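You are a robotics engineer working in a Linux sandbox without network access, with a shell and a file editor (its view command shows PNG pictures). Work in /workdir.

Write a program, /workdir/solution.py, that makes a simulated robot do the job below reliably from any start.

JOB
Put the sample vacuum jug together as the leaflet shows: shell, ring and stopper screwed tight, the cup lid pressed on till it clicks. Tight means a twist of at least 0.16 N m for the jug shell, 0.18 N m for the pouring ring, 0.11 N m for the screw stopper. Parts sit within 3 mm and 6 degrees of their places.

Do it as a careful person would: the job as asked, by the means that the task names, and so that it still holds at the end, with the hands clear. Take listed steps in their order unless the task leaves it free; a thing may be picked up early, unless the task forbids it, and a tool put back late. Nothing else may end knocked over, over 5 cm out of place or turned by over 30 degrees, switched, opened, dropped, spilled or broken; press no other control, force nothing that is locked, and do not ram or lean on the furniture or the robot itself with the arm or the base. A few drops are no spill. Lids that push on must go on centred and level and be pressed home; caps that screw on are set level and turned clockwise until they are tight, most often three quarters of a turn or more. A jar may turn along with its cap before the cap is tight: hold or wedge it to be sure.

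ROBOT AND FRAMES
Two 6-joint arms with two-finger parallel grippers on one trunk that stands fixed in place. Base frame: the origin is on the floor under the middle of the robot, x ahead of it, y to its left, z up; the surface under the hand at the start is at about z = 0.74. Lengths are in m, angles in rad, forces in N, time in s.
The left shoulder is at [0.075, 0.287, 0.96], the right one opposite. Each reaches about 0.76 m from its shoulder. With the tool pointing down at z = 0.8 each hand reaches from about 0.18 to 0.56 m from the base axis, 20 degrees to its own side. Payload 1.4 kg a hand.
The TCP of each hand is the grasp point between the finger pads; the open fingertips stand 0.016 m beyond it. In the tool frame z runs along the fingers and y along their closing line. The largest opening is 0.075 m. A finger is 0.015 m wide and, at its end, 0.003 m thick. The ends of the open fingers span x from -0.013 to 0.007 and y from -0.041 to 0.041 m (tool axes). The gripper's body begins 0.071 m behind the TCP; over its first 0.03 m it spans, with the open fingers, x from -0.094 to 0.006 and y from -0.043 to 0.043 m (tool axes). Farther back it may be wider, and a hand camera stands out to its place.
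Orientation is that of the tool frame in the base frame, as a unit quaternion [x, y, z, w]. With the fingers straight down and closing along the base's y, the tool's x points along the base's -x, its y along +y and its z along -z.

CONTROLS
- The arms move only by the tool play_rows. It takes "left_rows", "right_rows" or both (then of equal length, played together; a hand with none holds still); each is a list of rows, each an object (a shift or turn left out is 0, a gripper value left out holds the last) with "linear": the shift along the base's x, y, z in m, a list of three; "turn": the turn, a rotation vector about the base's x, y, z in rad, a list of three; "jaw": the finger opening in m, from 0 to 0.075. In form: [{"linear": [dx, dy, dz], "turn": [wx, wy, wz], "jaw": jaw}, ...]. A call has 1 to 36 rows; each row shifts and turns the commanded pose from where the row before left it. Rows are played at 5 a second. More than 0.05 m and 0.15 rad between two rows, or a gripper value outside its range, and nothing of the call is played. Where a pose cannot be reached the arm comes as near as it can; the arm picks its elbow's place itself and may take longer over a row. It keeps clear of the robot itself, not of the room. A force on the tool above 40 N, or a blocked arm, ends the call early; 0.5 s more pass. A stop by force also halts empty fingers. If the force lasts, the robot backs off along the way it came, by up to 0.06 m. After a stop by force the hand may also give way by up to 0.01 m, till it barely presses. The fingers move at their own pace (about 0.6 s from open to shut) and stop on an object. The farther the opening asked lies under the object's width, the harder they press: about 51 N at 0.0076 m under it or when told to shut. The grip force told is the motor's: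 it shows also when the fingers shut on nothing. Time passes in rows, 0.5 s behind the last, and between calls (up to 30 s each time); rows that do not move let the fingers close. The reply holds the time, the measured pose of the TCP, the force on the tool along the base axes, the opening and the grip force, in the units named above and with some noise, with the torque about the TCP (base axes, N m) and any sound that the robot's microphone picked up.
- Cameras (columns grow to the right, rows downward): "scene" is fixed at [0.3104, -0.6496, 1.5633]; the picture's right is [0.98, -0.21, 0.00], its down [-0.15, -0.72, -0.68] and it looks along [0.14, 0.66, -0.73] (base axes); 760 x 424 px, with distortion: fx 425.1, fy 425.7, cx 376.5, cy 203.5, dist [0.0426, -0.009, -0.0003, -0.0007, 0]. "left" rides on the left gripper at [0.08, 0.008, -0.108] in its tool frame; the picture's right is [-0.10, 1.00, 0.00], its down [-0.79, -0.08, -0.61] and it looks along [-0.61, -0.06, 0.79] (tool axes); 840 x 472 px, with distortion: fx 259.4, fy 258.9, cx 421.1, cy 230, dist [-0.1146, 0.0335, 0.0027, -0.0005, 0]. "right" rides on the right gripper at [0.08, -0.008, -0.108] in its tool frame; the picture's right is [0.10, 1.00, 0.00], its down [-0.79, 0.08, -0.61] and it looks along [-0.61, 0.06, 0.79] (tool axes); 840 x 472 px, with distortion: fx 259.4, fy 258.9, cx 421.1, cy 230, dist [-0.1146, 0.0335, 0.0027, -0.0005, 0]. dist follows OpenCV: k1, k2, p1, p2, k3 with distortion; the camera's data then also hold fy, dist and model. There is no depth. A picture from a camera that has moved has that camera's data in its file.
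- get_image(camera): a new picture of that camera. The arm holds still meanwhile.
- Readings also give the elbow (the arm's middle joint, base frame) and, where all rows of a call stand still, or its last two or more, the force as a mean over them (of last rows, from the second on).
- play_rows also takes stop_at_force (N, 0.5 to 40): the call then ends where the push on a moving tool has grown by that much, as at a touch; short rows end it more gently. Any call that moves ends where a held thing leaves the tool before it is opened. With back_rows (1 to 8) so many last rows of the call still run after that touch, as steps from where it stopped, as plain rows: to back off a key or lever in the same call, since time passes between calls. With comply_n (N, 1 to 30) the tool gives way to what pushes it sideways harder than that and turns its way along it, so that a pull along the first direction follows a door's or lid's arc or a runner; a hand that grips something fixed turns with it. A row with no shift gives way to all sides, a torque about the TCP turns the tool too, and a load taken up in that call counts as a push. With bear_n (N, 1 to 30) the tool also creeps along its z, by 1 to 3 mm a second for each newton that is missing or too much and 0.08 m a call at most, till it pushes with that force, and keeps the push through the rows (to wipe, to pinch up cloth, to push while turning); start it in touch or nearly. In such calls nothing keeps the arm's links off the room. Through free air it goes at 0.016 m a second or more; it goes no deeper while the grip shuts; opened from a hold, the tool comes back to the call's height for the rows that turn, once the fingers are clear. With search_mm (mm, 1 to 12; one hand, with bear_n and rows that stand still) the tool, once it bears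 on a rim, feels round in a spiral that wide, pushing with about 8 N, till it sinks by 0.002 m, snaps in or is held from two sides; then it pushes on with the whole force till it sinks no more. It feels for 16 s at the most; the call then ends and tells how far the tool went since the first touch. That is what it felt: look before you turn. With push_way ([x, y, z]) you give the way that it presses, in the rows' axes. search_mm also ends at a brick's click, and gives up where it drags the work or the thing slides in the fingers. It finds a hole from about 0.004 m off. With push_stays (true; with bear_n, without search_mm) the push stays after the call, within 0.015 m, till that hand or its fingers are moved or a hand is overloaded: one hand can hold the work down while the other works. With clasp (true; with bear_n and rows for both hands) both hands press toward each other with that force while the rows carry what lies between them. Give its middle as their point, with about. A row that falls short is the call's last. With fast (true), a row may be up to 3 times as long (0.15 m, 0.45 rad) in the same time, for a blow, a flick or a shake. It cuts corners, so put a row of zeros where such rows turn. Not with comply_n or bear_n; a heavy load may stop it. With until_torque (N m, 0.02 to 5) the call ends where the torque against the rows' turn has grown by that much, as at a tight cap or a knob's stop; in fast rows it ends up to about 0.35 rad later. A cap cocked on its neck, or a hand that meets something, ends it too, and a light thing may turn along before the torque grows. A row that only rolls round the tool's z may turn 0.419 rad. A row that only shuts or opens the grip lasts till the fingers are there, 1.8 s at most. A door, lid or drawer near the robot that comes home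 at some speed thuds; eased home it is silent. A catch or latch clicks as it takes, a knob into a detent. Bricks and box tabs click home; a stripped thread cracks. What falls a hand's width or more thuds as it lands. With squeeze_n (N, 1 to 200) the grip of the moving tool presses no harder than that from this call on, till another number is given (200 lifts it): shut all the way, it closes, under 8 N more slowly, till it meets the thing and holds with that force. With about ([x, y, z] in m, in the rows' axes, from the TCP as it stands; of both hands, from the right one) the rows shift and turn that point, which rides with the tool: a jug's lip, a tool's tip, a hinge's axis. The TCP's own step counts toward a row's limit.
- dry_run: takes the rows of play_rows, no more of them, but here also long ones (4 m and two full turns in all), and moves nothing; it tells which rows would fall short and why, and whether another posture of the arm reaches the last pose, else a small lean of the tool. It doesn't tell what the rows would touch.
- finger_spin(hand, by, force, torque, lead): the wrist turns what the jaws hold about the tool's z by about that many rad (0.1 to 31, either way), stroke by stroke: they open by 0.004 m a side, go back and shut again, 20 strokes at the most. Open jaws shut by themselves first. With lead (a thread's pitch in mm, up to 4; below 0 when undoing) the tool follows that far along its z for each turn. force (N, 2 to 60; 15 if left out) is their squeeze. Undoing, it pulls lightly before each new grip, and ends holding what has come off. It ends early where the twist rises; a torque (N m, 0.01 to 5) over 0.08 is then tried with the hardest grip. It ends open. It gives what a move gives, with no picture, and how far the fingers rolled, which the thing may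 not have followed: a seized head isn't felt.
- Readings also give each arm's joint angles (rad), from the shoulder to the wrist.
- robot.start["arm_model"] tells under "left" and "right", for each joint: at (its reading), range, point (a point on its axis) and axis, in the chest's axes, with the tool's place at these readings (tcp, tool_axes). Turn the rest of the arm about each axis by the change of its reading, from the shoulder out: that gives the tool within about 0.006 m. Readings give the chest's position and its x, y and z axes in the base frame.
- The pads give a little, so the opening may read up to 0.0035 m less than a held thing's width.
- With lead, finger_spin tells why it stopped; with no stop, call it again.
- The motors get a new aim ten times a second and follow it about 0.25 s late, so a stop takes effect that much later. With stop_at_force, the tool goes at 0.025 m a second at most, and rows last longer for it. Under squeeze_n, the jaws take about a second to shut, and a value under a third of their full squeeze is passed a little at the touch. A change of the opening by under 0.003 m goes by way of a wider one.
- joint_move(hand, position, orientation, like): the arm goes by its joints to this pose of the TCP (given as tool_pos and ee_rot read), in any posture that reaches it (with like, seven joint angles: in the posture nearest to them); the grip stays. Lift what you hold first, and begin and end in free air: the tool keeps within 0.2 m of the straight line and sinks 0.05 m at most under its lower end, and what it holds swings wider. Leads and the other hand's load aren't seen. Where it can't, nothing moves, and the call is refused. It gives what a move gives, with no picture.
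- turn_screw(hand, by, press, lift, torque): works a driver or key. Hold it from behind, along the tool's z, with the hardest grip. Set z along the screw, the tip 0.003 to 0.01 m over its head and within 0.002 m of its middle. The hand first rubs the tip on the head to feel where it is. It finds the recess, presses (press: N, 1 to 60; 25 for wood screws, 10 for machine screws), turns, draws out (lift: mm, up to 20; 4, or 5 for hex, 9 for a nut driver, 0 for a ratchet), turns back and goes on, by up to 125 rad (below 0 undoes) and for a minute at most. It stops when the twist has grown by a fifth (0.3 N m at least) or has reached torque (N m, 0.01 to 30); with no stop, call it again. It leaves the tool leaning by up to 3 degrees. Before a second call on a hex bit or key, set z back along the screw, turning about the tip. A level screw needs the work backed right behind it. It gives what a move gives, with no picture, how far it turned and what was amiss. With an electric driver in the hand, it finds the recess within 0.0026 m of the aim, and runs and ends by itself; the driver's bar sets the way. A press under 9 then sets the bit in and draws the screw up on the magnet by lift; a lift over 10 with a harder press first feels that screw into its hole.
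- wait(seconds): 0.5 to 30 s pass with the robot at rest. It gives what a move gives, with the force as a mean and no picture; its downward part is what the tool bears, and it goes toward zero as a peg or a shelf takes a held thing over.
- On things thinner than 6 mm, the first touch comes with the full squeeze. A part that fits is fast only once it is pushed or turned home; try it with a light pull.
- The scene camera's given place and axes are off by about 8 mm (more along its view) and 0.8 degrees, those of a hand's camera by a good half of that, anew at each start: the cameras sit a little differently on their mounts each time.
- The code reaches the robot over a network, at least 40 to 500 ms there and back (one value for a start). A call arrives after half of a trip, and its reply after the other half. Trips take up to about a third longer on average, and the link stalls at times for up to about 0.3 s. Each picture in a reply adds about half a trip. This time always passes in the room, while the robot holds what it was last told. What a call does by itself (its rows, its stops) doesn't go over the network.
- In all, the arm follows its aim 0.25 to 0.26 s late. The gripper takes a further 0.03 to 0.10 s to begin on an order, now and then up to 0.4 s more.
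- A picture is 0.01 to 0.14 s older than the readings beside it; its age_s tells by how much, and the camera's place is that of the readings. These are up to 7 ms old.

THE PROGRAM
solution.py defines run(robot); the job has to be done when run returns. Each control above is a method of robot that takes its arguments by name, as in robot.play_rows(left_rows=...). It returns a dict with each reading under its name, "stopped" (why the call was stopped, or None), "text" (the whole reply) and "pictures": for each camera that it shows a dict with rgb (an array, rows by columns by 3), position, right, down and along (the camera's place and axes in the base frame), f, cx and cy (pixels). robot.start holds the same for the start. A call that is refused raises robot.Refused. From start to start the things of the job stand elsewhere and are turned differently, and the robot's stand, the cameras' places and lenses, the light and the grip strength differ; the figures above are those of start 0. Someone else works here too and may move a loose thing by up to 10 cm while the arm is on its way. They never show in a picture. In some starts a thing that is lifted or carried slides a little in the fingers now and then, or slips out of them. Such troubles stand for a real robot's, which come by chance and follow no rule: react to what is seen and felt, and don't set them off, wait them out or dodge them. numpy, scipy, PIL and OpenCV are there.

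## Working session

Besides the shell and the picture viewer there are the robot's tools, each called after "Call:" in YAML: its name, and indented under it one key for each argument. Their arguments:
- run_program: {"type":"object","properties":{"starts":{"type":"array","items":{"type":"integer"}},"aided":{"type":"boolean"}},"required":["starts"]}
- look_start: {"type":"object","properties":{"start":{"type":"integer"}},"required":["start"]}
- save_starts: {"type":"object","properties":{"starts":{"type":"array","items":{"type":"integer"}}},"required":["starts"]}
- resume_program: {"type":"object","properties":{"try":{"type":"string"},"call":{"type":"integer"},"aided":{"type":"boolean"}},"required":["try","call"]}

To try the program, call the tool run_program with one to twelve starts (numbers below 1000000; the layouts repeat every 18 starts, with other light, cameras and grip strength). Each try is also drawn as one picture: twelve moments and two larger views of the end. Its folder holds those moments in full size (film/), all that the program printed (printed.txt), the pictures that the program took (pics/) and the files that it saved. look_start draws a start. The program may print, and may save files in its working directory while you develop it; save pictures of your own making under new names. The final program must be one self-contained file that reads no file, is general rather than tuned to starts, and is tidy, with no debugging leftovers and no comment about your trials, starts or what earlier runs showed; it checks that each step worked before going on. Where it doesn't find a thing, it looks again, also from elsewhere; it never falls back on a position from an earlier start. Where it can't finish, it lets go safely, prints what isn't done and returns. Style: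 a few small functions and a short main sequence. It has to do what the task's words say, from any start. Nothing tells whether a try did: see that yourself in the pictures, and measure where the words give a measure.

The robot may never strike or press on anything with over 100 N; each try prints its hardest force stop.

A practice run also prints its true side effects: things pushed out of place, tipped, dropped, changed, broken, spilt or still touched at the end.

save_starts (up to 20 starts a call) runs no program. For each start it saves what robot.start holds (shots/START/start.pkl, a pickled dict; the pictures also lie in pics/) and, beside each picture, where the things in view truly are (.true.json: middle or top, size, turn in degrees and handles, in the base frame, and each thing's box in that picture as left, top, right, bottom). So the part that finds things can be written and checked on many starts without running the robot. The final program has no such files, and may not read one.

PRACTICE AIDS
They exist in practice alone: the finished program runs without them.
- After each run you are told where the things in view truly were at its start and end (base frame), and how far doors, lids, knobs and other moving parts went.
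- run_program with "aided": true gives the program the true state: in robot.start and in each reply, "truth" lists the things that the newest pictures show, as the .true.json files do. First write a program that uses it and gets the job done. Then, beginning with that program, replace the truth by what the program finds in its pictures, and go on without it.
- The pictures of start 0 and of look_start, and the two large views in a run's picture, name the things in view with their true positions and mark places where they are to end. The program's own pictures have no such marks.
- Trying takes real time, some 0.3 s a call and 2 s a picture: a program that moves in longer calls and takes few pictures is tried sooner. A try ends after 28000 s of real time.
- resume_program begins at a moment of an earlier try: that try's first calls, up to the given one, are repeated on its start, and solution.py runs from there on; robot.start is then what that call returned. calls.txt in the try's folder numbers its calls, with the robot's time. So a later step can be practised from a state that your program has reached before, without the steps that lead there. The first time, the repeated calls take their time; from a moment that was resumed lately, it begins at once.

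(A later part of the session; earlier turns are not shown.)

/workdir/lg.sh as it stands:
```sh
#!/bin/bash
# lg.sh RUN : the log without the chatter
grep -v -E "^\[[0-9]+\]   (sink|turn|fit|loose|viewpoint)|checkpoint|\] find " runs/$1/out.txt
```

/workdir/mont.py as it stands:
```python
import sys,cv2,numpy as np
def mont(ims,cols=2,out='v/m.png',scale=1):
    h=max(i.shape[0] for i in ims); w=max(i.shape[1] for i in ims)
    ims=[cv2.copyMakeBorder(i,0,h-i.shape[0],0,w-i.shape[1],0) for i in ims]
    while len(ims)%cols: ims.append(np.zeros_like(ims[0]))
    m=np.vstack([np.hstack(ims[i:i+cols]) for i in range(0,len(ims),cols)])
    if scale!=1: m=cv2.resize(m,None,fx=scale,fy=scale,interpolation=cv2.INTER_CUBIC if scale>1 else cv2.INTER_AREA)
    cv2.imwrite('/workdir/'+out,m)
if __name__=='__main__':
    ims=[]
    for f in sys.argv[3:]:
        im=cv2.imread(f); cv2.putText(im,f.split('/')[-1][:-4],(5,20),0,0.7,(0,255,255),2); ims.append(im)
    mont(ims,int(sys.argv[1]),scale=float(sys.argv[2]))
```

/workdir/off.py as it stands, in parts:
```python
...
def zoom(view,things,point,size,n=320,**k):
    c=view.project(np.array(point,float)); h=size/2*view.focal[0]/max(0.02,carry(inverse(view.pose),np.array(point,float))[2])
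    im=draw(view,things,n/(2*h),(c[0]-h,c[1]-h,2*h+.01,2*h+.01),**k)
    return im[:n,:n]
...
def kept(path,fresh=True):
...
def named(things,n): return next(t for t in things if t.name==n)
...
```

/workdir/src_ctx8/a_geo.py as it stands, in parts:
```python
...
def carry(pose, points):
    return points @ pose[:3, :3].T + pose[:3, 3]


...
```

Call:
run_program:
  starts: [72,73,75,77,80,82,83,84,85,87,88,89]
  aided: true

```text
start 72: the program ran to its end; ended at 1298 s after 924 calls; force stops 0; side effects: none; picture: runs/018_start72/film.png
truly, at the start (base frame, m): rubber cushion middle [0.316, 0.157, 0.746], turned 92.0 degrees; silvered glass liner middle [0.602, 0.075, 0.829], turned 104.0 degrees; neck seal middle [0.351, -0.019, 0.746], turned 163.0 degrees; jug handle middle [0.682, -0.24, 0.767], turned 129.0 degrees; jug shell middle [0.532, 0.28, 0.833], turned 169.0 degrees; pouring ring middle [0.455, -0.227, 0.764], turned 115.0 degrees; screw stopper middle [0.581, -0.375, 0.772], turned -136.0 degrees; cup lid middle [0.296, -0.117, 0.757], turned 98.0 degrees; tea towel middle [0.323, -0.597, 0.78], its own corners [[0.295, -0.564, 0.745], [0.418, -0.642, 0.745], [0.387, -0.558, 0.745], [0.222, -0.571, 0.745]], 17% lying open; blue towel tub middle [0.34, -0.615, 0.767], turned -90.0 degrees; jug base middle [0.505, -0.08, 0.76], turned -90.0 degrees; grey work board middle [0.555, -0.08, 0.8], turned -90.0 degrees
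truly, at the end (base frame, m): jug handle middle [0.292, 0.052, 0.851], turned 34.0 degrees; jug shell middle [0.269, 0.037, 0.834], turned 161.0 degrees; pouring ring middle [0.269, 0.037, 0.917], turned 104.0 degrees; cup lid middle [0.269, 0.037, 0.939], turned 112.0 degrees; tea towel middle [0.323, -0.597, 0.78], its own corners [[0.295, -0.564, 0.745], [0.418, -0.642, 0.745], [0.387, -0.558, 0.745], [0.222, -0.571, 0.745]], 17% lying open; blue towel tub middle [0.34, -0.615, 0.767], turned -90.0 degrees
The jug is put together.

start 73: the program ran to its end; ended at 1583 s after 906 calls; force stops 0; side effects: none; picture: runs/018_start73/film.png
truly, at the start (base frame, m): rubber cushion middle [0.338, 0.317, 0.746], turned 167.0 degrees; silvered glass liner middle [0.635, 0.185, 0.829], turned 109.0 degrees; neck seal middle [0.367, 0.044, 0.746], turned 88.0 degrees; jug handle middle [0.729, 0.047, 0.765], turned -110.0 degrees; jug shell middle [0.545, 0.43, 0.833], turned 42.0 degrees; pouring ring middle [0.356, -0.125, 0.755], turned -143.0 degrees; screw stopper middle [0.384, -0.22, 0.763], turned 167.0 degrees; cup lid middle [0.401, -0.305, 0.757], turned -13.0 degrees; jug base middle [0.555, 0.02, 0.76], turned -90.0 degrees; grey work board middle [0.605, 0.02, 0.8], turned -90.0 degrees
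truly, at the end (base frame, m): jug handle middle [0.231, -0.018, 0.851], turned 170.0 degrees; jug shell middle [0.258, -0.022, 0.834], turned 64.0 degrees; pouring ring middle [0.258, -0.022, 0.917], turned 142.0 degrees; screw stopper middle [0.258, -0.022, 0.925], turned 179.0 degrees; cup lid middle [0.258, -0.022, 0.939], turned 31.0 degrees; tea towel middle [0.373, -0.497, 0.78], its own corners [[0.345, -0.464, 0.745], [0.468, -0.542, 0.745], [0.437, -0.458, 0.745], [0.272, -0.471, 0.745]], 17% lying open; blue towel tub middle [0.39, -0.515, 0.767], turned -90.0 degrees
Trouble: the handle has not stayed where it was put.
The jug is put together.

start 75: the program ran to its end; ended at 1231 s after 867 calls; force stops 0; side effects: none; picture: runs/018_start75/film.png
truly, at the start (base frame, m): rubber cushion middle [0.371, 0.208, 0.751], turned 79.0 degrees; silvered glass liner middle [0.537, 0.324, 0.829], turned 47.0 degrees; neck seal middle [0.548, 0.152, 0.755], turned 160.0 degrees; jug handle middle [0.524, -0.342, 0.763], turned -27.0 degrees; jug shell middle [0.364, 0.337, 0.83], turned -27.0 degrees; pouring ring middle [0.633, -0.065, 0.764], turned -15.0 degrees; screw stopper middle [0.217, -0.268, 0.763], turned 52.0 degrees; cup lid middle [0.303, -0.202, 0.757], turned 27.0 degrees; jug base middle [0.505, -0.03, 0.76], turned -90.0 degrees; grey work board middle [0.555, -0.03, 0.8], turned -90.0 degrees
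truly, at the end (base frame, m): jug handle middle [0.272, 0.0, 0.851], turned 112.0 degrees; jug shell middle [0.283, -0.026, 0.834], turned -53.0 degrees; pouring ring middle [0.283, -0.026, 0.917], turned -59.0 degrees; screw stopper middle [0.283, -0.026, 0.925], turned 126.0 degrees; cup lid middle [0.283, -0.026, 0.939], turned 43.0 degrees; tea towel middle [0.323, -0.547, 0.78], its own corners [[0.295, -0.514, 0.745], [0.418, -0.592, 0.745], [0.387, -0.508, 0.745], [0.222, -0.521, 0.745]], 17% lying open; blue towel tub middle [0.34, -0.565, 0.767], turned -90.0 degrees
Trouble: the handle is not where it was.
Trouble: the ring is not where it was.
The jug is put together.

start 77: the program ran to its end; ended at 1325 s after 861 calls; force stops 0; side effects: none; picture: runs/018_start77/film.png
truly, at the start (base frame, m): rubber cushion middle [0.458, 0.325, 0.755], turned -73.0 degrees; silvered glass liner middle [0.573, 0.404, 0.829], turned -92.0 degrees; neck seal middle [0.403, 0.054, 0.755], turned -40.0 degrees; jug handle middle [0.681, 0.084, 0.768], turned -130.0 degrees; jug shell middle [0.45, 0.685, 0.83], turned 180.0 degrees; pouring ring middle [0.291, 0.215, 0.755], turned -158.0 degrees; screw stopper middle [0.493, -0.009, 0.772], turned 140.0 degrees; cup lid middle [0.512, -0.186, 0.766], turned 151.0 degrees; tea towel middle [0.323, -0.297, 0.78], its own corners [[0.295, -0.264, 0.745], [0.418, -0.342, 0.745], [0.387, -0.258, 0.745], [0.222, -0.271, 0.745]], 17% lying open; blue towel tub middle [0.34, -0.315, 0.767], turned -90.0 degrees; jug base middle [0.505, 0.22, 0.76], turned -90.0 degrees; grey work board middle [0.555, 0.22, 0.8], turned -90.0 degrees
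truly, at the end (base frame, m): jug handle middle [0.243, -0.008, 0.851], turned -179.0 degrees; jug shell middle [0.271, -0.007, 0.834], turned 171.0 degrees; pouring ring middle [0.271, -0.007, 0.917], turned 113.0 degrees; screw stopper middle [0.271, -0.007, 0.925], turned 123.0 degrees; cup lid middle [0.271, -0.007, 0.941], turned -180.0 degrees; tea towel middle [0.323, -0.297, 0.78], its own corners [[0.295, -0.264, 0.745], [0.418, -0.342, 0.745], [0.387, -0.258, 0.745], [0.222, -0.271, 0.745]], 17% lying open; blue towel tub middle [0.34, -0.315, 0.767], turned -90.0 degrees
Trouble: the handle has not stayed where it was put.
The jug is put together.

start 80: the program ran to its end; ended at 1329 s after 865 calls; force stops 0; side effects: none; picture: runs/018_start80/film.png
truly, at the start (base frame, m): rubber cushion middle [0.379, -0.031, 0.746], turned 137.0 degrees; silvered glass liner middle [0.524, 0.19, 0.829], turned 54.0 degrees; neck seal middle [0.496, -0.17, 0.755], turned -70.0 degrees; jug handle middle [0.706, -0.205, 0.773], turned -63.0 degrees; jug shell middle [0.468, 0.473, 0.829], turned -25.0 degrees; pouring ring middle [0.574, -0.342, 0.764], turned -37.0 degrees; screw stopper middle [0.386, -0.143, 0.763], turned -163.0 degrees; cup lid middle [0.339, -0.302, 0.757], turned 149.0 degrees; tea towel middle [0.373, -0.497, 0.78], its own corners [[0.345, -0.464, 0.745], [0.468, -0.542, 0.745], [0.437, -0.458, 0.745], [0.272, -0.471, 0.745]], 17% lying open; blue towel tub middle [0.39, -0.515, 0.767], turned -90.0 degrees; jug base middle [0.555, 0.02, 0.76], turned -90.0 degrees; grey work board middle [0.605, 0.02, 0.8], turned -90.0 degrees
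truly, at the end (base frame, m): jug handle middle [0.234, 0.014, 0.851], turned -167.0 degrees; jug shell middle [0.261, 0.02, 0.834], turned -42.0 degrees; pouring ring middle [0.261, 0.02, 0.917], turned -38.0 degrees; screw stopper middle [0.261, 0.02, 0.928], turned 140.0 degrees; cup lid middle [0.339, -0.302, 0.757], turned 149.0 degrees; tea towel middle [0.373, -0.497, 0.78], its own corners [[0.345, -0.464, 0.745], [0.468, -0.542, 0.745], [0.437, -0.458, 0.745], [0.272, -0.471, 0.745]], 17% lying open; blue towel tub middle [0.39, -0.515, 0.767], turned -90.0 degrees
Trouble: the handle is no longer in the fingers.
Trouble: the left arm was stopped: stopped in row 1 (right hand): the held thing left the tool; the commanded pose is now the measured one.
Trouble: the handle has not stayed where it was put.
Trouble: the stopper does not sit on the jug.
Trouble: the stopper does not sit on the jug.
Not done: stopper, cup

start 82: the program ran to its end; ended at 1148 s after 822 calls; force stops 0; side effects: none; picture: runs/018_start82/film.png
truly, at the start (base frame, m): rubber cushion middle [0.257, 0.192, 0.746], turned 140.0 degrees; silvered glass liner middle [0.457, 0.23, 0.829], turned 175.0 degrees; neck seal middle [0.575, 0.053, 0.755], turned 23.0 degrees; jug handle middle [0.532, -0.416, 0.763], turned -17.0 degrees; jug shell middle [0.397, 0.376, 0.829], turned 57.0 degrees; pouring ring middle [0.374, -0.144, 0.76], turned -35.0 degrees; screw stopper middle [0.645, -0.196, 0.772], turned 159.0 degrees; cup lid middle [0.283, -0.355, 0.757], turned -178.0 degrees; jug base middle [0.505, -0.08, 0.76], turned -90.0 degrees; grey work board middle [0.555, -0.08, 0.8], turned -90.0 degrees
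truly, at the end (base frame, m): silvered glass liner middle [0.277, -0.016, 0.832], turned 9.0 degrees; jug handle middle [0.305, -0.012, 0.851], turned 10.0 degrees; jug shell middle [0.277, -0.018, 0.834], turned 26.0 degrees; pouring ring middle [0.277, -0.018, 0.917], turned -133.0 degrees; screw stopper middle [0.277, -0.018, 0.925], turned -173.0 degrees; cup lid middle [0.277, -0.018, 0.939], turned -74.0 degrees; tea towel middle [0.323, -0.597, 0.78], its own corners [[0.295, -0.564, 0.745], [0.418, -0.642, 0.745], [0.387, -0.558, 0.745], [0.222, -0.571, 0.745]], 17% lying open; blue towel tub middle [0.34, -0.615, 0.767], turned -90.0 degrees
Trouble: the handle is not where it was.
The jug is put together.

start 83: the program ran to its end; ended at 1466 s after 946 calls; force stops 0; side effects: none; picture: runs/018_start83/film.png
truly, at the start (base frame, m): rubber cushion middle [0.387, 0.434, 0.746], turned 7.0 degrees; silvered glass liner middle [0.589, 0.466, 0.829], turned -69.0 degrees; neck seal middle [0.485, 0.085, 0.755], turned -127.0 degrees; jug handle middle [0.387, 0.187, 0.792], turned 142.0 degrees; jug shell middle [0.566, 0.613, 0.833], turned -26.0 degrees; pouring ring middle [0.635, 0.169, 0.764], turned 73.0 degrees; screw stopper middle [0.321, 0.207, 0.763], turned 84.0 degrees; cup lid middle [0.537, -0.143, 0.766], turned 92.0 degrees; tea towel middle [0.373, -0.247, 0.78], its own corners [[0.345, -0.214, 0.745], [0.468, -0.292, 0.745], [0.437, -0.208, 0.745], [0.272, -0.221, 0.745]], 17% lying open; blue towel tub middle [0.39, -0.265, 0.767], turned -90.0 degrees; jug base middle [0.555, 0.27, 0.76], turned -90.0 degrees; grey work board middle [0.605, 0.27, 0.8], turned -90.0 degrees
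truly, at the end (base frame, m): jug handle middle [0.282, -0.052, 0.851], turned -65.0 degrees; jug shell middle [0.27, -0.027, 0.834], turned -93.0 degrees; pouring ring middle [0.27, -0.027, 0.917], turned -14.0 degrees; screw stopper middle [0.27, -0.027, 0.925], turned 30.0 degrees; cup lid middle [0.27, -0.027, 0.939], turned 64.0 degrees; tea towel middle [0.373, -0.247, 0.78], its own corners [[0.345, -0.214, 0.745], [0.468, -0.292, 0.745], [0.437, -0.208, 0.745], [0.272, -0.221, 0.745]], 17% lying open; blue towel tub middle [0.39, -0.265, 0.767], turned -90.0 degrees
Trouble: the left arm was stopped: stopped in row 31 (left hand): the held thing left the tool; the commanded pose is now the measured one.
Trouble: the cushion is not where it was.
Trouble: the left arm was stopped: stopped in row 5 (left hand): the held thing left the tool; the commanded pose is now the measured one.
The jug is put together.

start 84: the program ran to its end; ended at 1397 s after 884 calls; force stops 0; side effects: none; picture: runs/018_start84/film.png
truly, at the start (base frame, m): rubber cushion middle [0.37, 0.209, 0.751], turned 59.0 degrees; silvered glass liner middle [0.49, 0.599, 0.779], turned 2.0 degrees; neck seal middle [0.403, -0.027, 0.755], turned -89.0 degrees; jug handle middle [0.635, -0.157, 0.771], turned 72.0 degrees; jug shell middle [0.58, 0.285, 0.833], turned -13.0 degrees; pouring ring middle [0.425, -0.253, 0.764], turned -62.0 degrees; screw stopper middle [0.455, -0.384, 0.772], turned -45.0 degrees; cup lid middle [0.565, -0.312, 0.766], turned -76.0 degrees; tea towel middle [0.323, -0.497, 0.78], its own corners [[0.295, -0.464, 0.745], [0.418, -0.542, 0.745], [0.387, -0.458, 0.745], [0.222, -0.471, 0.745]], 17% lying open; blue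 towel tub middle [0.34, -0.515, 0.767], turned -90.0 degrees; jug base middle [0.505, 0.02, 0.76], turned -90.0 degrees; grey work board middle [0.555, 0.02, 0.8], turned -90.0 degrees
truly, at the end (base frame, m): jug handle middle [0.291, -0.026, 0.851], turned -71.0 degrees; jug shell middle [0.282, 0.0, 0.834], turned 1.0 degrees; pouring ring middle [0.282, 0.0, 0.917], turned -88.0 degrees; cup lid middle [0.282, 0.0, 0.939], turned -17.0 degrees; tea towel middle [0.323, -0.497, 0.78], its own corners [[0.295, -0.464, 0.745], [0.418, -0.542, 0.745], [0.387, -0.458, 0.745], [0.222, -0.471, 0.745]], 17% lying open; blue towel tub middle [0.34, -0.515, 0.767], turned -90.0 degrees
The jug is put together.

start 85: the program ran to its end; ended at 1473 s after 983 calls; force stops 0; side effects: none; picture: runs/018_start85/film.png
truly, at the start (base frame, m): rubber cushion middle [0.547, 0.216, 0.755], turned 34.0 degrees; silvered glass liner middle [0.567, 0.085, 0.829], turned 121.0 degrees; neck seal middle [0.326, -0.103, 0.746], turned 101.0 degrees; jug handle middle [0.663, -0.211, 0.763], turned -126.0 degrees; jug shell middle [0.414, 0.343, 0.831], turned 57.0 degrees; pouring ring middle [0.581, -0.428, 0.764], turned 78.0 degrees; screw stopper middle [0.465, -0.381, 0.772], turned 163.0 degrees; cup lid middle [0.279, -0.184, 0.757], turned -93.0 degrees; jug base middle [0.505, -0.08, 0.76], turned -90.0 degrees; grey work board middle [0.555, -0.08, 0.8], turned -90.0 degrees
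truly, at the end (base frame, m): jug handle middle [0.247, -0.006, 0.851], turned 148.0 degrees; jug shell middle [0.271, -0.02, 0.834], turned 54.0 degrees; pouring ring middle [0.271, -0.02, 0.917], turned 52.0 degrees; screw stopper middle [0.271, -0.02, 0.925], turned -168.0 degrees; cup lid middle [0.271, -0.02, 0.939], turned -91.0 degrees; tea towel middle [0.323, -0.597, 0.78], its own corners [[0.295, -0.564, 0.745], [0.418, -0.642, 0.745], [0.387, -0.558, 0.745], [0.222, -0.571, 0.745]], 17% lying open; blue towel tub middle [0.34, -0.615, 0.767], turned -90.0 degrees
Trouble: the handle is not where it was.
Trouble: the stopper does not sit on the jug.
Trouble: the stopper does not sit on the jug.
The jug is put together.

start 87: the program ran to its end; ended at 1748 s after 1280 calls; force stops 1, the hardest at 41 N; side effects: none; picture: runs/018_start87/film.png
truly, at the start (base frame, m): rubber cushion middle [0.298, -0.021, 0.746], turned -8.0 degrees; silvered glass liner middle [0.585, 0.041, 0.829], turned -131.0 degrees; neck seal middle [0.465, 0.03, 0.755], turned 38.0 degrees; jug handle middle [0.526, -0.421, 0.763], turned 24.0 degrees; jug shell middle [0.543, 0.259, 0.833], turned -160.0 degrees; pouring ring middle [0.33, -0.37, 0.755], turned -35.0 degrees; screw stopper middle [0.29, -0.126, 0.763], turned 54.0 degrees; cup lid middle [0.382, -0.46, 0.763], turned -91.0 degrees; tea towel middle [0.323, -0.597, 0.78], its own corners [[0.295, -0.564, 0.745], [0.418, -0.642, 0.745], [0.387, -0.558, 0.745], [0.222, -0.571, 0.745]], 17% lying open; blue towel tub middle [0.34, -0.615, 0.767], turned -90.0 degrees; jug base middle [0.505, -0.08, 0.76], turned -90.0 degrees; grey work board middle [0.555, -0.08, 0.8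], turned -90.0 degrees
truly, at the end (base frame, m): 
Trouble: the shell is not where it was.
Trouble: the left arm was stopped: a pose is out of reach.
Trouble: the right arm was stopped: stopped in row 36 (right hand): the held thing left the tool; the commanded pose is now the measured one.
Trouble: the cup does not go on.
Trouble: the left arm was stopped: stopped in row 1 (left hand): the force on the tool passed its limit at 41 N (the readings are from after the stop); the commanded pose is now the measured one.
Not done: cup

start 88: the program ran to its end; ended at 1277 s after 872 calls; force stops 0; side effects: none; picture: runs/018_start88/film.png
truly, at the start (base frame, m): rubber cushion middle [0.318, 0.355, 0.746], turned -119.0 degrees; silvered glass liner middle [0.242, 0.248, 0.779], turned -91.0 degrees; neck seal middle [0.509, -0.19, 0.755], turned 81.0 degrees; jug handle middle [0.58, -0.028, 0.763], turned -155.0 degrees; jug shell middle [0.555, 0.414, 0.833], turned -152.0 degrees; pouring ring middle [0.411, -0.104, 0.764], turned -146.0 degrees; screw stopper middle [0.429, -0.201, 0.772], turned -94.0 degrees; cup lid middle [0.635, 0.072, 0.766], turned 129.0 degrees; tea towel middle [0.323, -0.297, 0.78], its own corners [[0.295, -0.264, 0.745], [0.418, -0.342, 0.745], [0.387, -0.258, 0.745], [0.222, -0.271, 0.745]], 17% lying open; blue towel tub middle [0.34, -0.315, 0.767], turned -90.0 degrees; jug base middle [0.505, 0.22, 0.76], turned -90.0 degrees; grey work board middle [0.555, 0.22, 0.8], turned -90.0 degrees
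truly, at the end (base frame, m): jug handle middle [0.276, -0.034, 0.851], turned -135.0 degrees; jug shell middle [0.295, -0.014, 0.834], turned 137.0 degrees; pouring ring middle [0.295, -0.014, 0.917], turned 127.0 degrees; cup lid middle [0.295, -0.014, 0.939], turned 143.0 degrees; tea towel middle [0.323, -0.297, 0.78], its own corners [[0.295, -0.264, 0.745], [0.418, -0.342, 0.745], [0.387, -0.258, 0.745], [0.222, -0.271, 0.745]], 17% lying open; blue towel tub middle [0.34, -0.315, 0.767], turned -90.0 degrees
Trouble: the handle is not where it was.
The jug is put together.

start 89: the program ran to its end; ended at 1349 s after 913 calls; force stops 0; side effects: none; picture: runs/018_start89/film.png
truly, at the start (base frame, m): rubber cushion middle [0.39, 0.01, 0.754], turned -135.0 degrees; silvered glass liner middle [0.401, 0.242, 0.829], turned -145.0 degrees; neck seal middle [0.441, 0.141, 0.755], turned -163.0 degrees; jug handle middle [0.616, -0.268, 0.763], turned -139.0 degrees; jug shell middle [0.521, 0.435, 0.833], turned -6.0 degrees; pouring ring middle [0.271, -0.25, 0.755], turned 163.0 degrees; screw stopper middle [0.61, -0.046, 0.772], turned -103.0 degrees; cup lid middle [0.466, -0.329, 0.766], turned -171.0 degrees; tea towel middle [0.323, -0.497, 0.78], its own corners [[0.295, -0.464, 0.745], [0.418, -0.542, 0.745], [0.387, -0.458, 0.745], [0.222, -0.471, 0.745]], 17% lying open; blue towel tub middle [0.34, -0.515, 0.767], turned -90.0 degrees; jug base middle [0.505, 0.02, 0.76], turned -90.0 degrees; grey work board middle [0.555, 0.02, 0.8], turned -90.0 degrees
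truly, at the end (base frame, m): jug handle middle [0.242, 0.017, 0.851], turned 133.0 degrees; jug shell middle [0.262, -0.002, 0.834], turned -1.0 degrees; pouring ring middle [0.262, -0.002, 0.917], turned 74.0 degrees; cup lid middle [0.262, -0.002, 0.939], turned -126.0 degrees; tea towel middle [0.323, -0.497, 0.78], its own corners [[0.295, -0.464, 0.745], [0.418, -0.542, 0.745], [0.387, -0.458, 0.745], [0.222, -0.471, 0.745]], 17% lying open; blue towel tub middle [0.34, -0.515, 0.767], turned -90.0 degrees
Trouble: the handle is not where it was.
Trouble: the fingers have not shut on the handle.
The jug is put together.
```

```bash
cd /workdir; grep -E "cup|HEARD|press" runs/018_start77/out.txt | grep -v -E "plan|fit|find" | tail -14 | cut -c1-200; for r in 72 73 75 77 80 82 83 84 85 87 88 89; do echo -n "$r: "; grep -E "TIGHT|HEARD|rests cup|inspect cup" runs/018_start$r/out.txt | sed -E 's/^\[([0-9]+)\] +/\1 /; s/inspect cup \w+ (\S+) \[\s*\S+\s+\S+\s+(\S+)\s*\].*/cup\2/; s/rests cup ([0-9]+) (.{4}).*/rc\1:\2/; s/TIGHT (...)\w* (\S+) (\S+).*/\1 \2@\3/' | tr '\n' ';'; echo; done
```

```text
[814] pick cup right width 0.054 tilt 10 match 0.75 moved [-0.67   1.69  -0.295 -0.075  0.389 -0.   ] off truth [-1.49   1.001 -0.295] lean 0.4/0 age 0
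[822]  measure cup 0.8 [ 0.222  0.012 -0.564  0.187 -0.165 -0.002] off truth [-1.356  0.777  0.522] lean 1.1/1 age 0
[824]  measure cup 0.76 [0.022 0.456 0.379 0.005 0.063 0.001] off truth [-1.317 -0.475  0.759] lean 0.7/1 age 0
[824]  aligned cup est [ 1.168  3.196 54.646] true [1. 3.] (mid est [1.185 2.946]) ages 0,0 off truth [-1.372 -0.397  0.802] lean 0.6/1 age 0
[831]  measure cup 0.71 [ 0.081 -0.519 -0.099 -0.114 -0.111 -0.002] off truth [-0.939 -1.205  0.214] lean 0.2/0 age 0
[831]  aligned cup est [ 0.118 -0.284 20.555] true [0. 0.] (mid est [ 0.065 -0.347]) ages 0,0 off truth [-0.946 -1.416  0.347] lean 0.2/0 age 0
[844]  rests cup 0 0.9558157481285301
[846] HEARD snap
[849] inspect cup right 0.58 [-0.095 -0.088  2.262] [-1.343 -0.536 -0.229] lean 0.4/0 age 0
[850] checkpoint cup_on
[852] inspect cup right 0.57 [-0.233 -0.075  2.555] [-1.29  -0.837  0.08 ] lean 0.5/0 age 0
[857]   press 3 [-0.847  1.101  1.074  0.212 -0.412  0.367] [0.9 1.1 2.6]
[860] inspect cup right 0.61 [-0.09  -0.181  2.514] [-1.089 -0.739  0.032] lean 0.3/0 age 0
[861] checkpoint cup_fast
72: 423 she 0.287@28;683 rin 0.269@22;858 sto 0.233@22;904 rc0:1.42;909 cup2.059;912 cup1.73;920 HEARD snap;923 cup0.724;
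73: 385 she 0.232@28;675 rin 0.262@22;835 sto 0.232@22;888 rc0:0.34;893 cup1.938;896 cup1.881;902 HEARD snap;905 cup0.929;
75: 354 she 0.272@22;635 rin 0.296@28;803 sto 0.249@22;849 rc0:1.20;854 cup2.604;857 cup1.844;863 HEARD snap;866 cup1.134;
77: 358 she 0.296@28;643 rin 0.263@22;806 sto 0.235@22;844 rc0:0.95;846 HEARD snap;849 cup2.262;852 cup2.555;860 cup2.514;
80: 342 she 0.273@28;672 rin 0.317@28;
82: 329 she 0.261@22;599 rin 0.306@22;761 sto 0.3@22;803 rc0:1.62;808 cup1.817;811 cup1.255;818 HEARD snap;821 cup0.385;
83: 471 she 0.322@28;711 rin 0.274@22;879 sto 0.225@22;926 rc0:0.05;931 cup2.059;934 cup2.051;942 HEARD snap;945 cup1.216;
84: 379 she 0.346@28;646 rin 0.287@28;812 sto 0.23@22;864 rc0:0.95;869 cup2.184;872 cup1.918;880 HEARD snap;883 cup1.278;
85: 384 she 0.292@28;651 rin 0.276@22;923 sto 0.268@22;962 rc0:1.77;967 cup2.532;970 cup2.43;979 HEARD snap;982 cup1.203;
87: 388 she 0.276@28;601 rin 0.218@28;762 sto 0.295@22;798 rc0:11.3;885 rc0:28.4;907 rc1:29.3;923 rc2:28.4;940 rc3:25.6;953 rc4:21.4;977 rc5:10.1;994 rc6:15.1;1011 rc7:16.1;1028 rc8:17.3;1045 rc9:19.5;1065 rc10:19.3;1076 rc11:19.9;1084 rc12:19.8;1091 rc13:20.2;1099 rc14:19.7;1107 rc15:20.6;1195 rc0:26.8;1212 rc1:25.0;1229 rc2:22.8;1245 rc3:21.6;
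88: 380 she 0.272@22;636 rin 0.262@22;800 sto 0.198@16;852 rc0:2.05;857 cup2.406;860 cup1.914;868 HEARD snap;871 cup1.123;
89: 368 she 0.258@22;682 rin 0.299@22;847 sto 0.229@22;893 rc0:1.42;898 cup2.924;901 cup1.82;909 HEARD snap;912 cup1.031;
```

```bash
cd /workdir; grep -E "^\[84[0-9]\]" runs/018_start77/out.txt | cut -c1-170; cat t56.py | head -12; python3 t56.py 018_start77 2>&1 | tail -12 | cut -c1-200; for r in 72 73 75 82 83 84 85 88 89; do grep -E "  press" runs/018_start$r/out.txt | tail -1 | cut -c1-120; done
```

```text
[840]   sink 4.9 -0.07 [-0.701 -0.236 -4.147  0.059 -0.213  0.094] [0.3 0.2 0. ] [-0.03  0.02  0.02]
[841]   sink 2.9 -0.01 [-0.076  0.129 -1.434  0.14  -0.297  0.093] [1.1 1.3 0.9] [ 0.    0.   -0.02]
[842]   sink 0.9 0.31 [ 0.188 -0.119 -1.044  0.048 -0.229  0.092] [-0.2  0.   1.9] [-0.02  0.03  0.03]
[843]   sink -1.1 0.71 [ 0.253 -0.268 -1.057 -0.043 -0.16   0.09 ] [0.9 0.3 3.1] [ 0.01  0.02 -0.02]
[844]   sink -3.1 1.0 [ 0.253 -0.368 -0.956 -0.043 -0.16   0.09 ] [0.6 0.4 5. ] [-0.04  0.02 -0.03]
[844]  rests cup 0 0.9558157481285301
[846] HEARD snap
[849]  jug stopper 1 [0.67 0.58] [-0.251  0.777 -1.283]
[849] inspect cup right 0.58 [-0.095 -0.088  2.262] [-1.343 -0.536 -0.229] lean 0.4/0 age 0
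from off import *
for run in sys.argv[1:]:
    start,calls=pickle.load(open(f'runs/{run}/rec.pkl','rb')); last=None; out=[]
    for n,(c,k,r) in enumerate([('s',{},start)]+calls):
        if r.get('heard') or 'heard' in r.get('text',''): out.append(f"{n}:heard={r.get('heard')}")
        T={NAMES.get(t['name']):t for t in r.get('truth') or []}
        if 'cup' in T and T['cup']['centre'][2]>0.9:
            v=(round(T['cup']['centre'][2]*1000,1),T['cup']['tilt'],[round(T[x]['centre'][2]*1000,1) for x in ('shell','ring','stopper') if x in T],np.round((np.array(T['cup']['centre'])-T['ring']['centre'])[:2]*1000,1).tolist() if 'ring' in T else None)
            if v!=last and v[0]<944: out.append(f"{n}:{v}"); last=v
    print(run,*out,sep='\n   ')
018_start77
   841:(941.0, 0, [834.0, 917.0, 925.0], [0.0, 0.0])
   842:(940.0, 0, [834.0, 917.0, 925.0], [0.0, 0.0])
   846:heard=snap
   846:(941.0, 0, [834.0, 917.0, 925.0], [0.0, 0.0])
   857:(940.0, 0, [834.0, 917.0, 925.0], [0.0, 0.0])
   859:(941.0, 0, [834.0, 917.0, 925.0], [0.0, 0.0])
[920]   press 15 [ 0.813 -4.158  4.294 -0.939 -0.411 -0.02 ] [-0.9  0.2 12. ]
[902]   press 12 [ 0.798  2.959  3.814  0.473 -0.282 -0.069] [-0.2  0.5 10.6]
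[863]   press 12 [ 2.933  2.123  4.177  0.178 -0.018 -0.436] [ 0.4  0.4 11.2]
[818]   press 12 [ 2.208  2.353  3.163  0.509 -0.747  0.177] [ 0.9 -0.5 10.5]
[942]   press 15 [ 1.074  2.747  4.05   1.24  -0.236  0.157] [-0.6 -1.4 11.3]
[880]   press 15 [ 1.451 -3.514  4.571 -0.548 -0.353 -0.029] [-0.1 -0.6 13.8]
[979]   press 15 [-0.018  0.817  4.403  0.748 -0.424  0.133] [-0.8  0.  13. ]
[868]   press 15 [ 1.1    1.477  3.442  0.706 -0.396 -0.361] [ 0.3 -0.6 13.7]
[909]   press 15 [-0.797 -2.449  3.063 -0.586 -0.136 -0.194] [ 0.2 -1.6 12.2]
```

```bash
cd /workdir; for r in $(grep -l -E "HEARD" runs/01[2-8]*/out.txt | cut -d/ -f2); do python3 t56.py $r 2>&1 | sed -E 's/, \[834.*//' | tr -d '\n' | sed 's/   / /g' | cut -c1-330; echo; done
```

```text
014_start2 1110:(943.0, 1 1111:(942.0, 1 1112:(941.0, 1 1114:(941.0, 2 1115:(941.0, 0 1125:(940.0, 0 1127:(940.0, 2 1128:heard=snap 1128:(939.0, 1 1130:(939.0, 0

014_start7 1032:(943.0, 1 1033:(941.0, 1 1035:(941.0, 1 1036:(940.0, 1 1037:(940.0, 1 1038:(941.0, 1 1039:(941.0, 0 1048:(940.0, 0 1049:(940.0, 0 1050:(940.0, 2 1051:heard=snap 1051:(939.0, 0

016_start40 900:(941.0, 1 901:(941.0, 1 902:(941.0, 1 904:(941.0, 0 913:(940.0, 0 915:(940.0, 2 917:heard=snap 917:(939.0, 1 919:(939.0, 0

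016_start44 884:(942.0, 1 885:(941.0, 1 887:(941.0, 0 894:(941.0, 0 899:(940.0, 0 901:(940.0, 2 902:heard=snap 902:(939.0, 0

016_start48 1337:(943.0, 0 1338:(941.0, 0 1339:(940.0, 0 1340:(940.0, 0 1341:(941.0, 0 1349:(940.0, 0 1350:(940.0, 3 1352:(940.0, 3 1358:(940.0, 2 1359:(940.0, 2 1361:(940.0, 3 1362:(941.0, 0 1401:(940.0, 0 1402:(940.0, 3 1406:(940.0, 3 1409:(940.0, 3 1411:(940.0, 2 1413:(940.0, 3 1414:(940.0, 1 1415:(941.0, 0 1451:(940.0, 0 145

016_start50 1233:(942.0, 2 1234:(942.0, 2 1235:(941.0, 2 1236:(942.0, 2 1237:(941.0, 0 1247:(940.0, 0 1248:(940.0, 0 1249:(940.0, 2 1250:heard=snap 1250:(939.0, 0

017_start57 191:heard=thud

017_start60 826:(943.0, 1 827:(941.0, 1 828:(941.0, 1 829:(941.0, 2 830:(941.0, 2 831:(941.0, 0 841:(940.0, 0 844:(940.0, 1 845:heard=snap 845:(939.0, 0

018_start72 901:(943.0, 1 902:(942.0, 1 903:(941.0, 1 904:(940.0, 1 905:(941.0, 1 906:(941.0, 0 916:(940.0, 0 919:(940.0, 1 920:heard=snap 920:(939.0, 0

018_start73 885:(942.0, 0 886:(941.0, 0 887:(940.0, 0 888:(940.0, 0 889:(941.0, 0 899:(940.0, 0 902:heard=snap 902:(939.0, 0

018_start75 847:(942.0, 2 848:(941.0, 2 850:(941.0, 2 851:(941.0, 0 860:(940.0, 0 861:(940.0, 0 863:heard=snap 863:(939.0, 0

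018_start77 841:(941.0, 0 842:(940.0, 0 846:heard=snap 846:(941.0, 0 857:(940.0, 0 859:(941.0, 0

018_start82 799:(943.0, 0 800:(940.0, 0 801:(941.0, 1 803:(940.0, 1 804:(941.0, 1 805:(941.0, 0 815:(940.0, 0 817:(940.0, 0 818:heard=snap 818:(939.0, 0 819:(939.0, 0

018_start83 922:(943.0, 1 923:(941.0, 1 926:(940.0, 1 927:(941.0, 1 928:(941.0, 0 938:(940.0, 0 942:heard=snap 942:(939.0, 0

018_start84 861:(943.0, 1 862:(942.0, 1 863:(941.0, 1 864:(940.0, 1 865:(941.0, 1 866:(941.0, 0 876:(940.0, 0 878:(940.0, 0 879:(940.0, 2 880:heard=snap 880:(939.0, 0 881:(939.0, 0

018_start85 959:(942.0, 1 960:(941.0, 1 962:(940.0, 1 963:(941.0, 1 964:(941.0, 0 975:(940.0, 0 979:heard=snap 979:(939.0, 0

018_start88 848:(941.0, 0 849:(941.0, 1 852:(941.0, 2 854:(941.0, 0 864:(940.0, 0 866:(940.0, 0 867:(940.0, 0 868:heard=snap 868:(939.0, 0

018_start89 889:(942.0, 0 890:(941.0, 0 891:(940.0, 0 892:(940.0, 0 894:(941.0, 0 905:(940.0, 0 906:(940.0, 0 907:(940.0, 0 909:heard=snap 909:(939.0, 0
```

```bash
cd /workdir; ./lg.sh 018_start80 | awk -F'[][]' '$2>735' | grep -v -E "plan|measure" | cut -c1-170 | head -40; ./lg.sh 018_start85 | awk -F'[][]' '$2>690 && $2<925' | grep -E "inspect|TROUBLE|jug\?|screw|rests" | cut -c1-170 | head -30
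```

```text
[739]  jug ring 2 [0.51 0.25] [-0.431  0.55   0.053]
[739]  jug ring 2 [0.51 0.13] [-0.316  0.601  0.053]
[739] inspect stopper left 0.25 [-0.72   0.526  8.165] [-1.625  1.04   1.672] lean 0.7/0 age 0
[739] TROUBLE the stopper does not sit on the jug
[775] jug shell 0.72 [-0.244 -2.556 -1.381] [-0.485 -0.021 -1.863] lean 1.5/0 age 0
[775] bow [-0.598  1.534 -0.778] lean 0.1/0 age 0
[775] on jug? stopper 0.6 [0.371 2.085 9.251] [-0.554  1.109  1.274] lean 1.8/0 age 0
[776] screw stopper right [176. -48. -60.]
[777]  jug ring 1 [0.55 0.55] [-0.837  1.368  1.343]
[777]  jug ring 1 [0.55 0.56] [-0.864  1.435  1.379]
[777] inspect stopper right 0.56 [ 0.049 -0.479  5.292] [-1.135  0.172 -1.298] lean 1.3/0 age 0
[782]  jug ring 1 [0.34 0.17] [ 1.903 -0.851  0.148]
[782]  jug ring 1 [0.34 0.16] [ 1.878 -0.828  0.161]
[782] inspect stopper right 0.17 [-0.305 -0.091  6.259] [-0.497  0.346 -0.19 ] lean 1.7/0 age 0
[787]  jug ring 2 [0.45 0.37] [0.217 0.15  0.092]
[787]  jug ring 2 [0.46 0.13] [0.273 0.355 0.092]
[787] inspect stopper left 0.37 [-0.095  0.228  7.872] [-1.161  1.154  1.377] lean 0.9/0 age 0
[795]  closed 0.0353 [-0.4  0.3  1.1]
[817]  jug ring 1 [0.39 0.21] [3.911 0.615 0.011]
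[817]  jug ring 1 [0.39 0.21] [4.025 0.622 0.04 ]
[817] inspect stopper right 0.21 [0.169 0.119 5.339] [-1.441  0.703 -0.158] lean 1.8/0 age 0
[822]  jug ring 2 [0.48 0.28] [3.767 0.762 0.   ]
[822]  jug ring 2 [0.49 0.17] [ 3.841  0.823 -0.002]
[822] inspect stopper left 0.28 [-0.333  0.12   6.242] [-1.252  0.406  0.747] lean 0.8/0 age 0
[832]  closed 0.0357 [0.7 1.4 0.1]
[854]  jug ring 1 [0.41 0.17] [2.938 1.064 0.001]
[854]  jug ring 1 [0.41 0.18] [3.004 1.095 0.023]
[854] inspect stopper right 0.17 [0.152 0.226 3.511] [-0.286  0.314  0.004] lean 1.9/0 age 0
[859]  jug ring 2 [0.52 0.2 ] [1.611 1.269 0.033]
[859]  jug ring 2 [0.52 0.24] [1.703 1.343 0.033]
[859] inspect stopper left 0.24 [-1.051 -0.29   3.105] [-2.411  0.357 -0.36 ] lean 1.1/0 age 0
[859] TROUBLE the stopper does not sit on the jug
[698]  rests stopper 0 6.331689345881353
[703] inspect stopper right 0.41 [-0.107 -0.189  7.788] [-0.513 -1.891  1.287] lean 0.5/0 age 0
[705] screw stopper right [168. -52. -64.]
[706] inspect stopper right 0.55 [-0.023 -0.249  5.264] [-1.052 -0.618 -1.3  ] lean 1.7/0 age 0
[710] inspect stopper right 0.23 [-0.124  0.266  7.716] [ 0.087 -0.137  1.32 ] lean 1.1/0 age 0
[715] inspect stopper left 0.12 [-0.466  0.216  0.632] [-2.102  0.114 -5.855] lean 0.6/0 age 0
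[715] TROUBLE the stopper does not sit on the jug
[751] on jug? stopper 0.56 [ 0.122 -0.981  9.447] [-0.756 -0.384  1.76 ] lean 0.4/0 age 0
[752] screw stopper right [168. -52. -64.]
[753] inspect stopper right 0.64 [-0.413  0.135  6.598] [-2.064  0.179 -0.037] lean 1.5/0 age 0
[756] inspect stopper right 0.21 [ 0.128 -0.167  9.687] [0.31  0.17  3.251] lean 0.5/0 age 0
[761] inspect stopper left 0.3 [-0.271  0.305  7.861] [-1.177  0.051  1.382] lean 0.2/0 age 0
[789] inspect stopper right 0.22 [-0.389 -0.108  4.494] [-0.69   0.312 -0.972] lean 1.7/0 age 0
[794] inspect stopper left 0.38 [-0.238  0.164  6.007] [-0.237  1.329  0.514] lean 0.5/0 age 0
[823] inspect stopper right 0.2 [0.293 0.012 6.637] [0.388 0.43  3.196] lean 0.4/0 age 0
[828] inspect stopper left 0.24 [-0.487  0.503  2.896] [ 0.785  1.983 -0.584] lean 1.6/0 age 0
[828] TROUBLE the stopper does not sit on the jug
[864] on jug? stopper 0.57 [-0.309  0.252  4.484] [-0.974  0.55   0.952] lean 1.0/0 age 0
[865] screw stopper left [  64.   52. -172.]
[866] inspect stopper left 0.64 [-0.028  0.406  2.817] [ 0.253  1.117 -0.721] lean 1.4/0 age 0
[870] inspect stopper left 0.61 [-0.155 -0.255  4.427] [-0.356  0.909  0.823] lean 1.1/0 age 0
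[899] inspect stopper left 0.68 [-0.477 -0.142  2.337] [-0.726  0.81   0.732] lean 1.2/0 age 0
```

```bash
cd /workdir; cat > t72.py <<'E'
from off import *
# t72 part size file... : zoom on a part in kept views, without and with outline
n=sys.argv[1]; ims=[]
for p in sys.argv[3:]:
    views,things,truth=kept(sorted(glob.glob('runs/'+p+'*'))[0]); part=named(things,n)
    for v in views[-2:]:
        c=carry(part.pose,part.middle)
        ims+=[zoom(v,[],c,float(sys.argv[2]),300),zoom(v,things,c,float(sys.argv[2]),300)]
mont(ims,6)
E
python3 t72.py stopper 0.13 018_start80/keep/782_insp 018_start80/keep/739_insp 018_start85/keep/710_insp 018_start85/keep/715_insp 018_start80/keep/859_insp 018_start85/keep/870_insp
```

```text
(no output)
```

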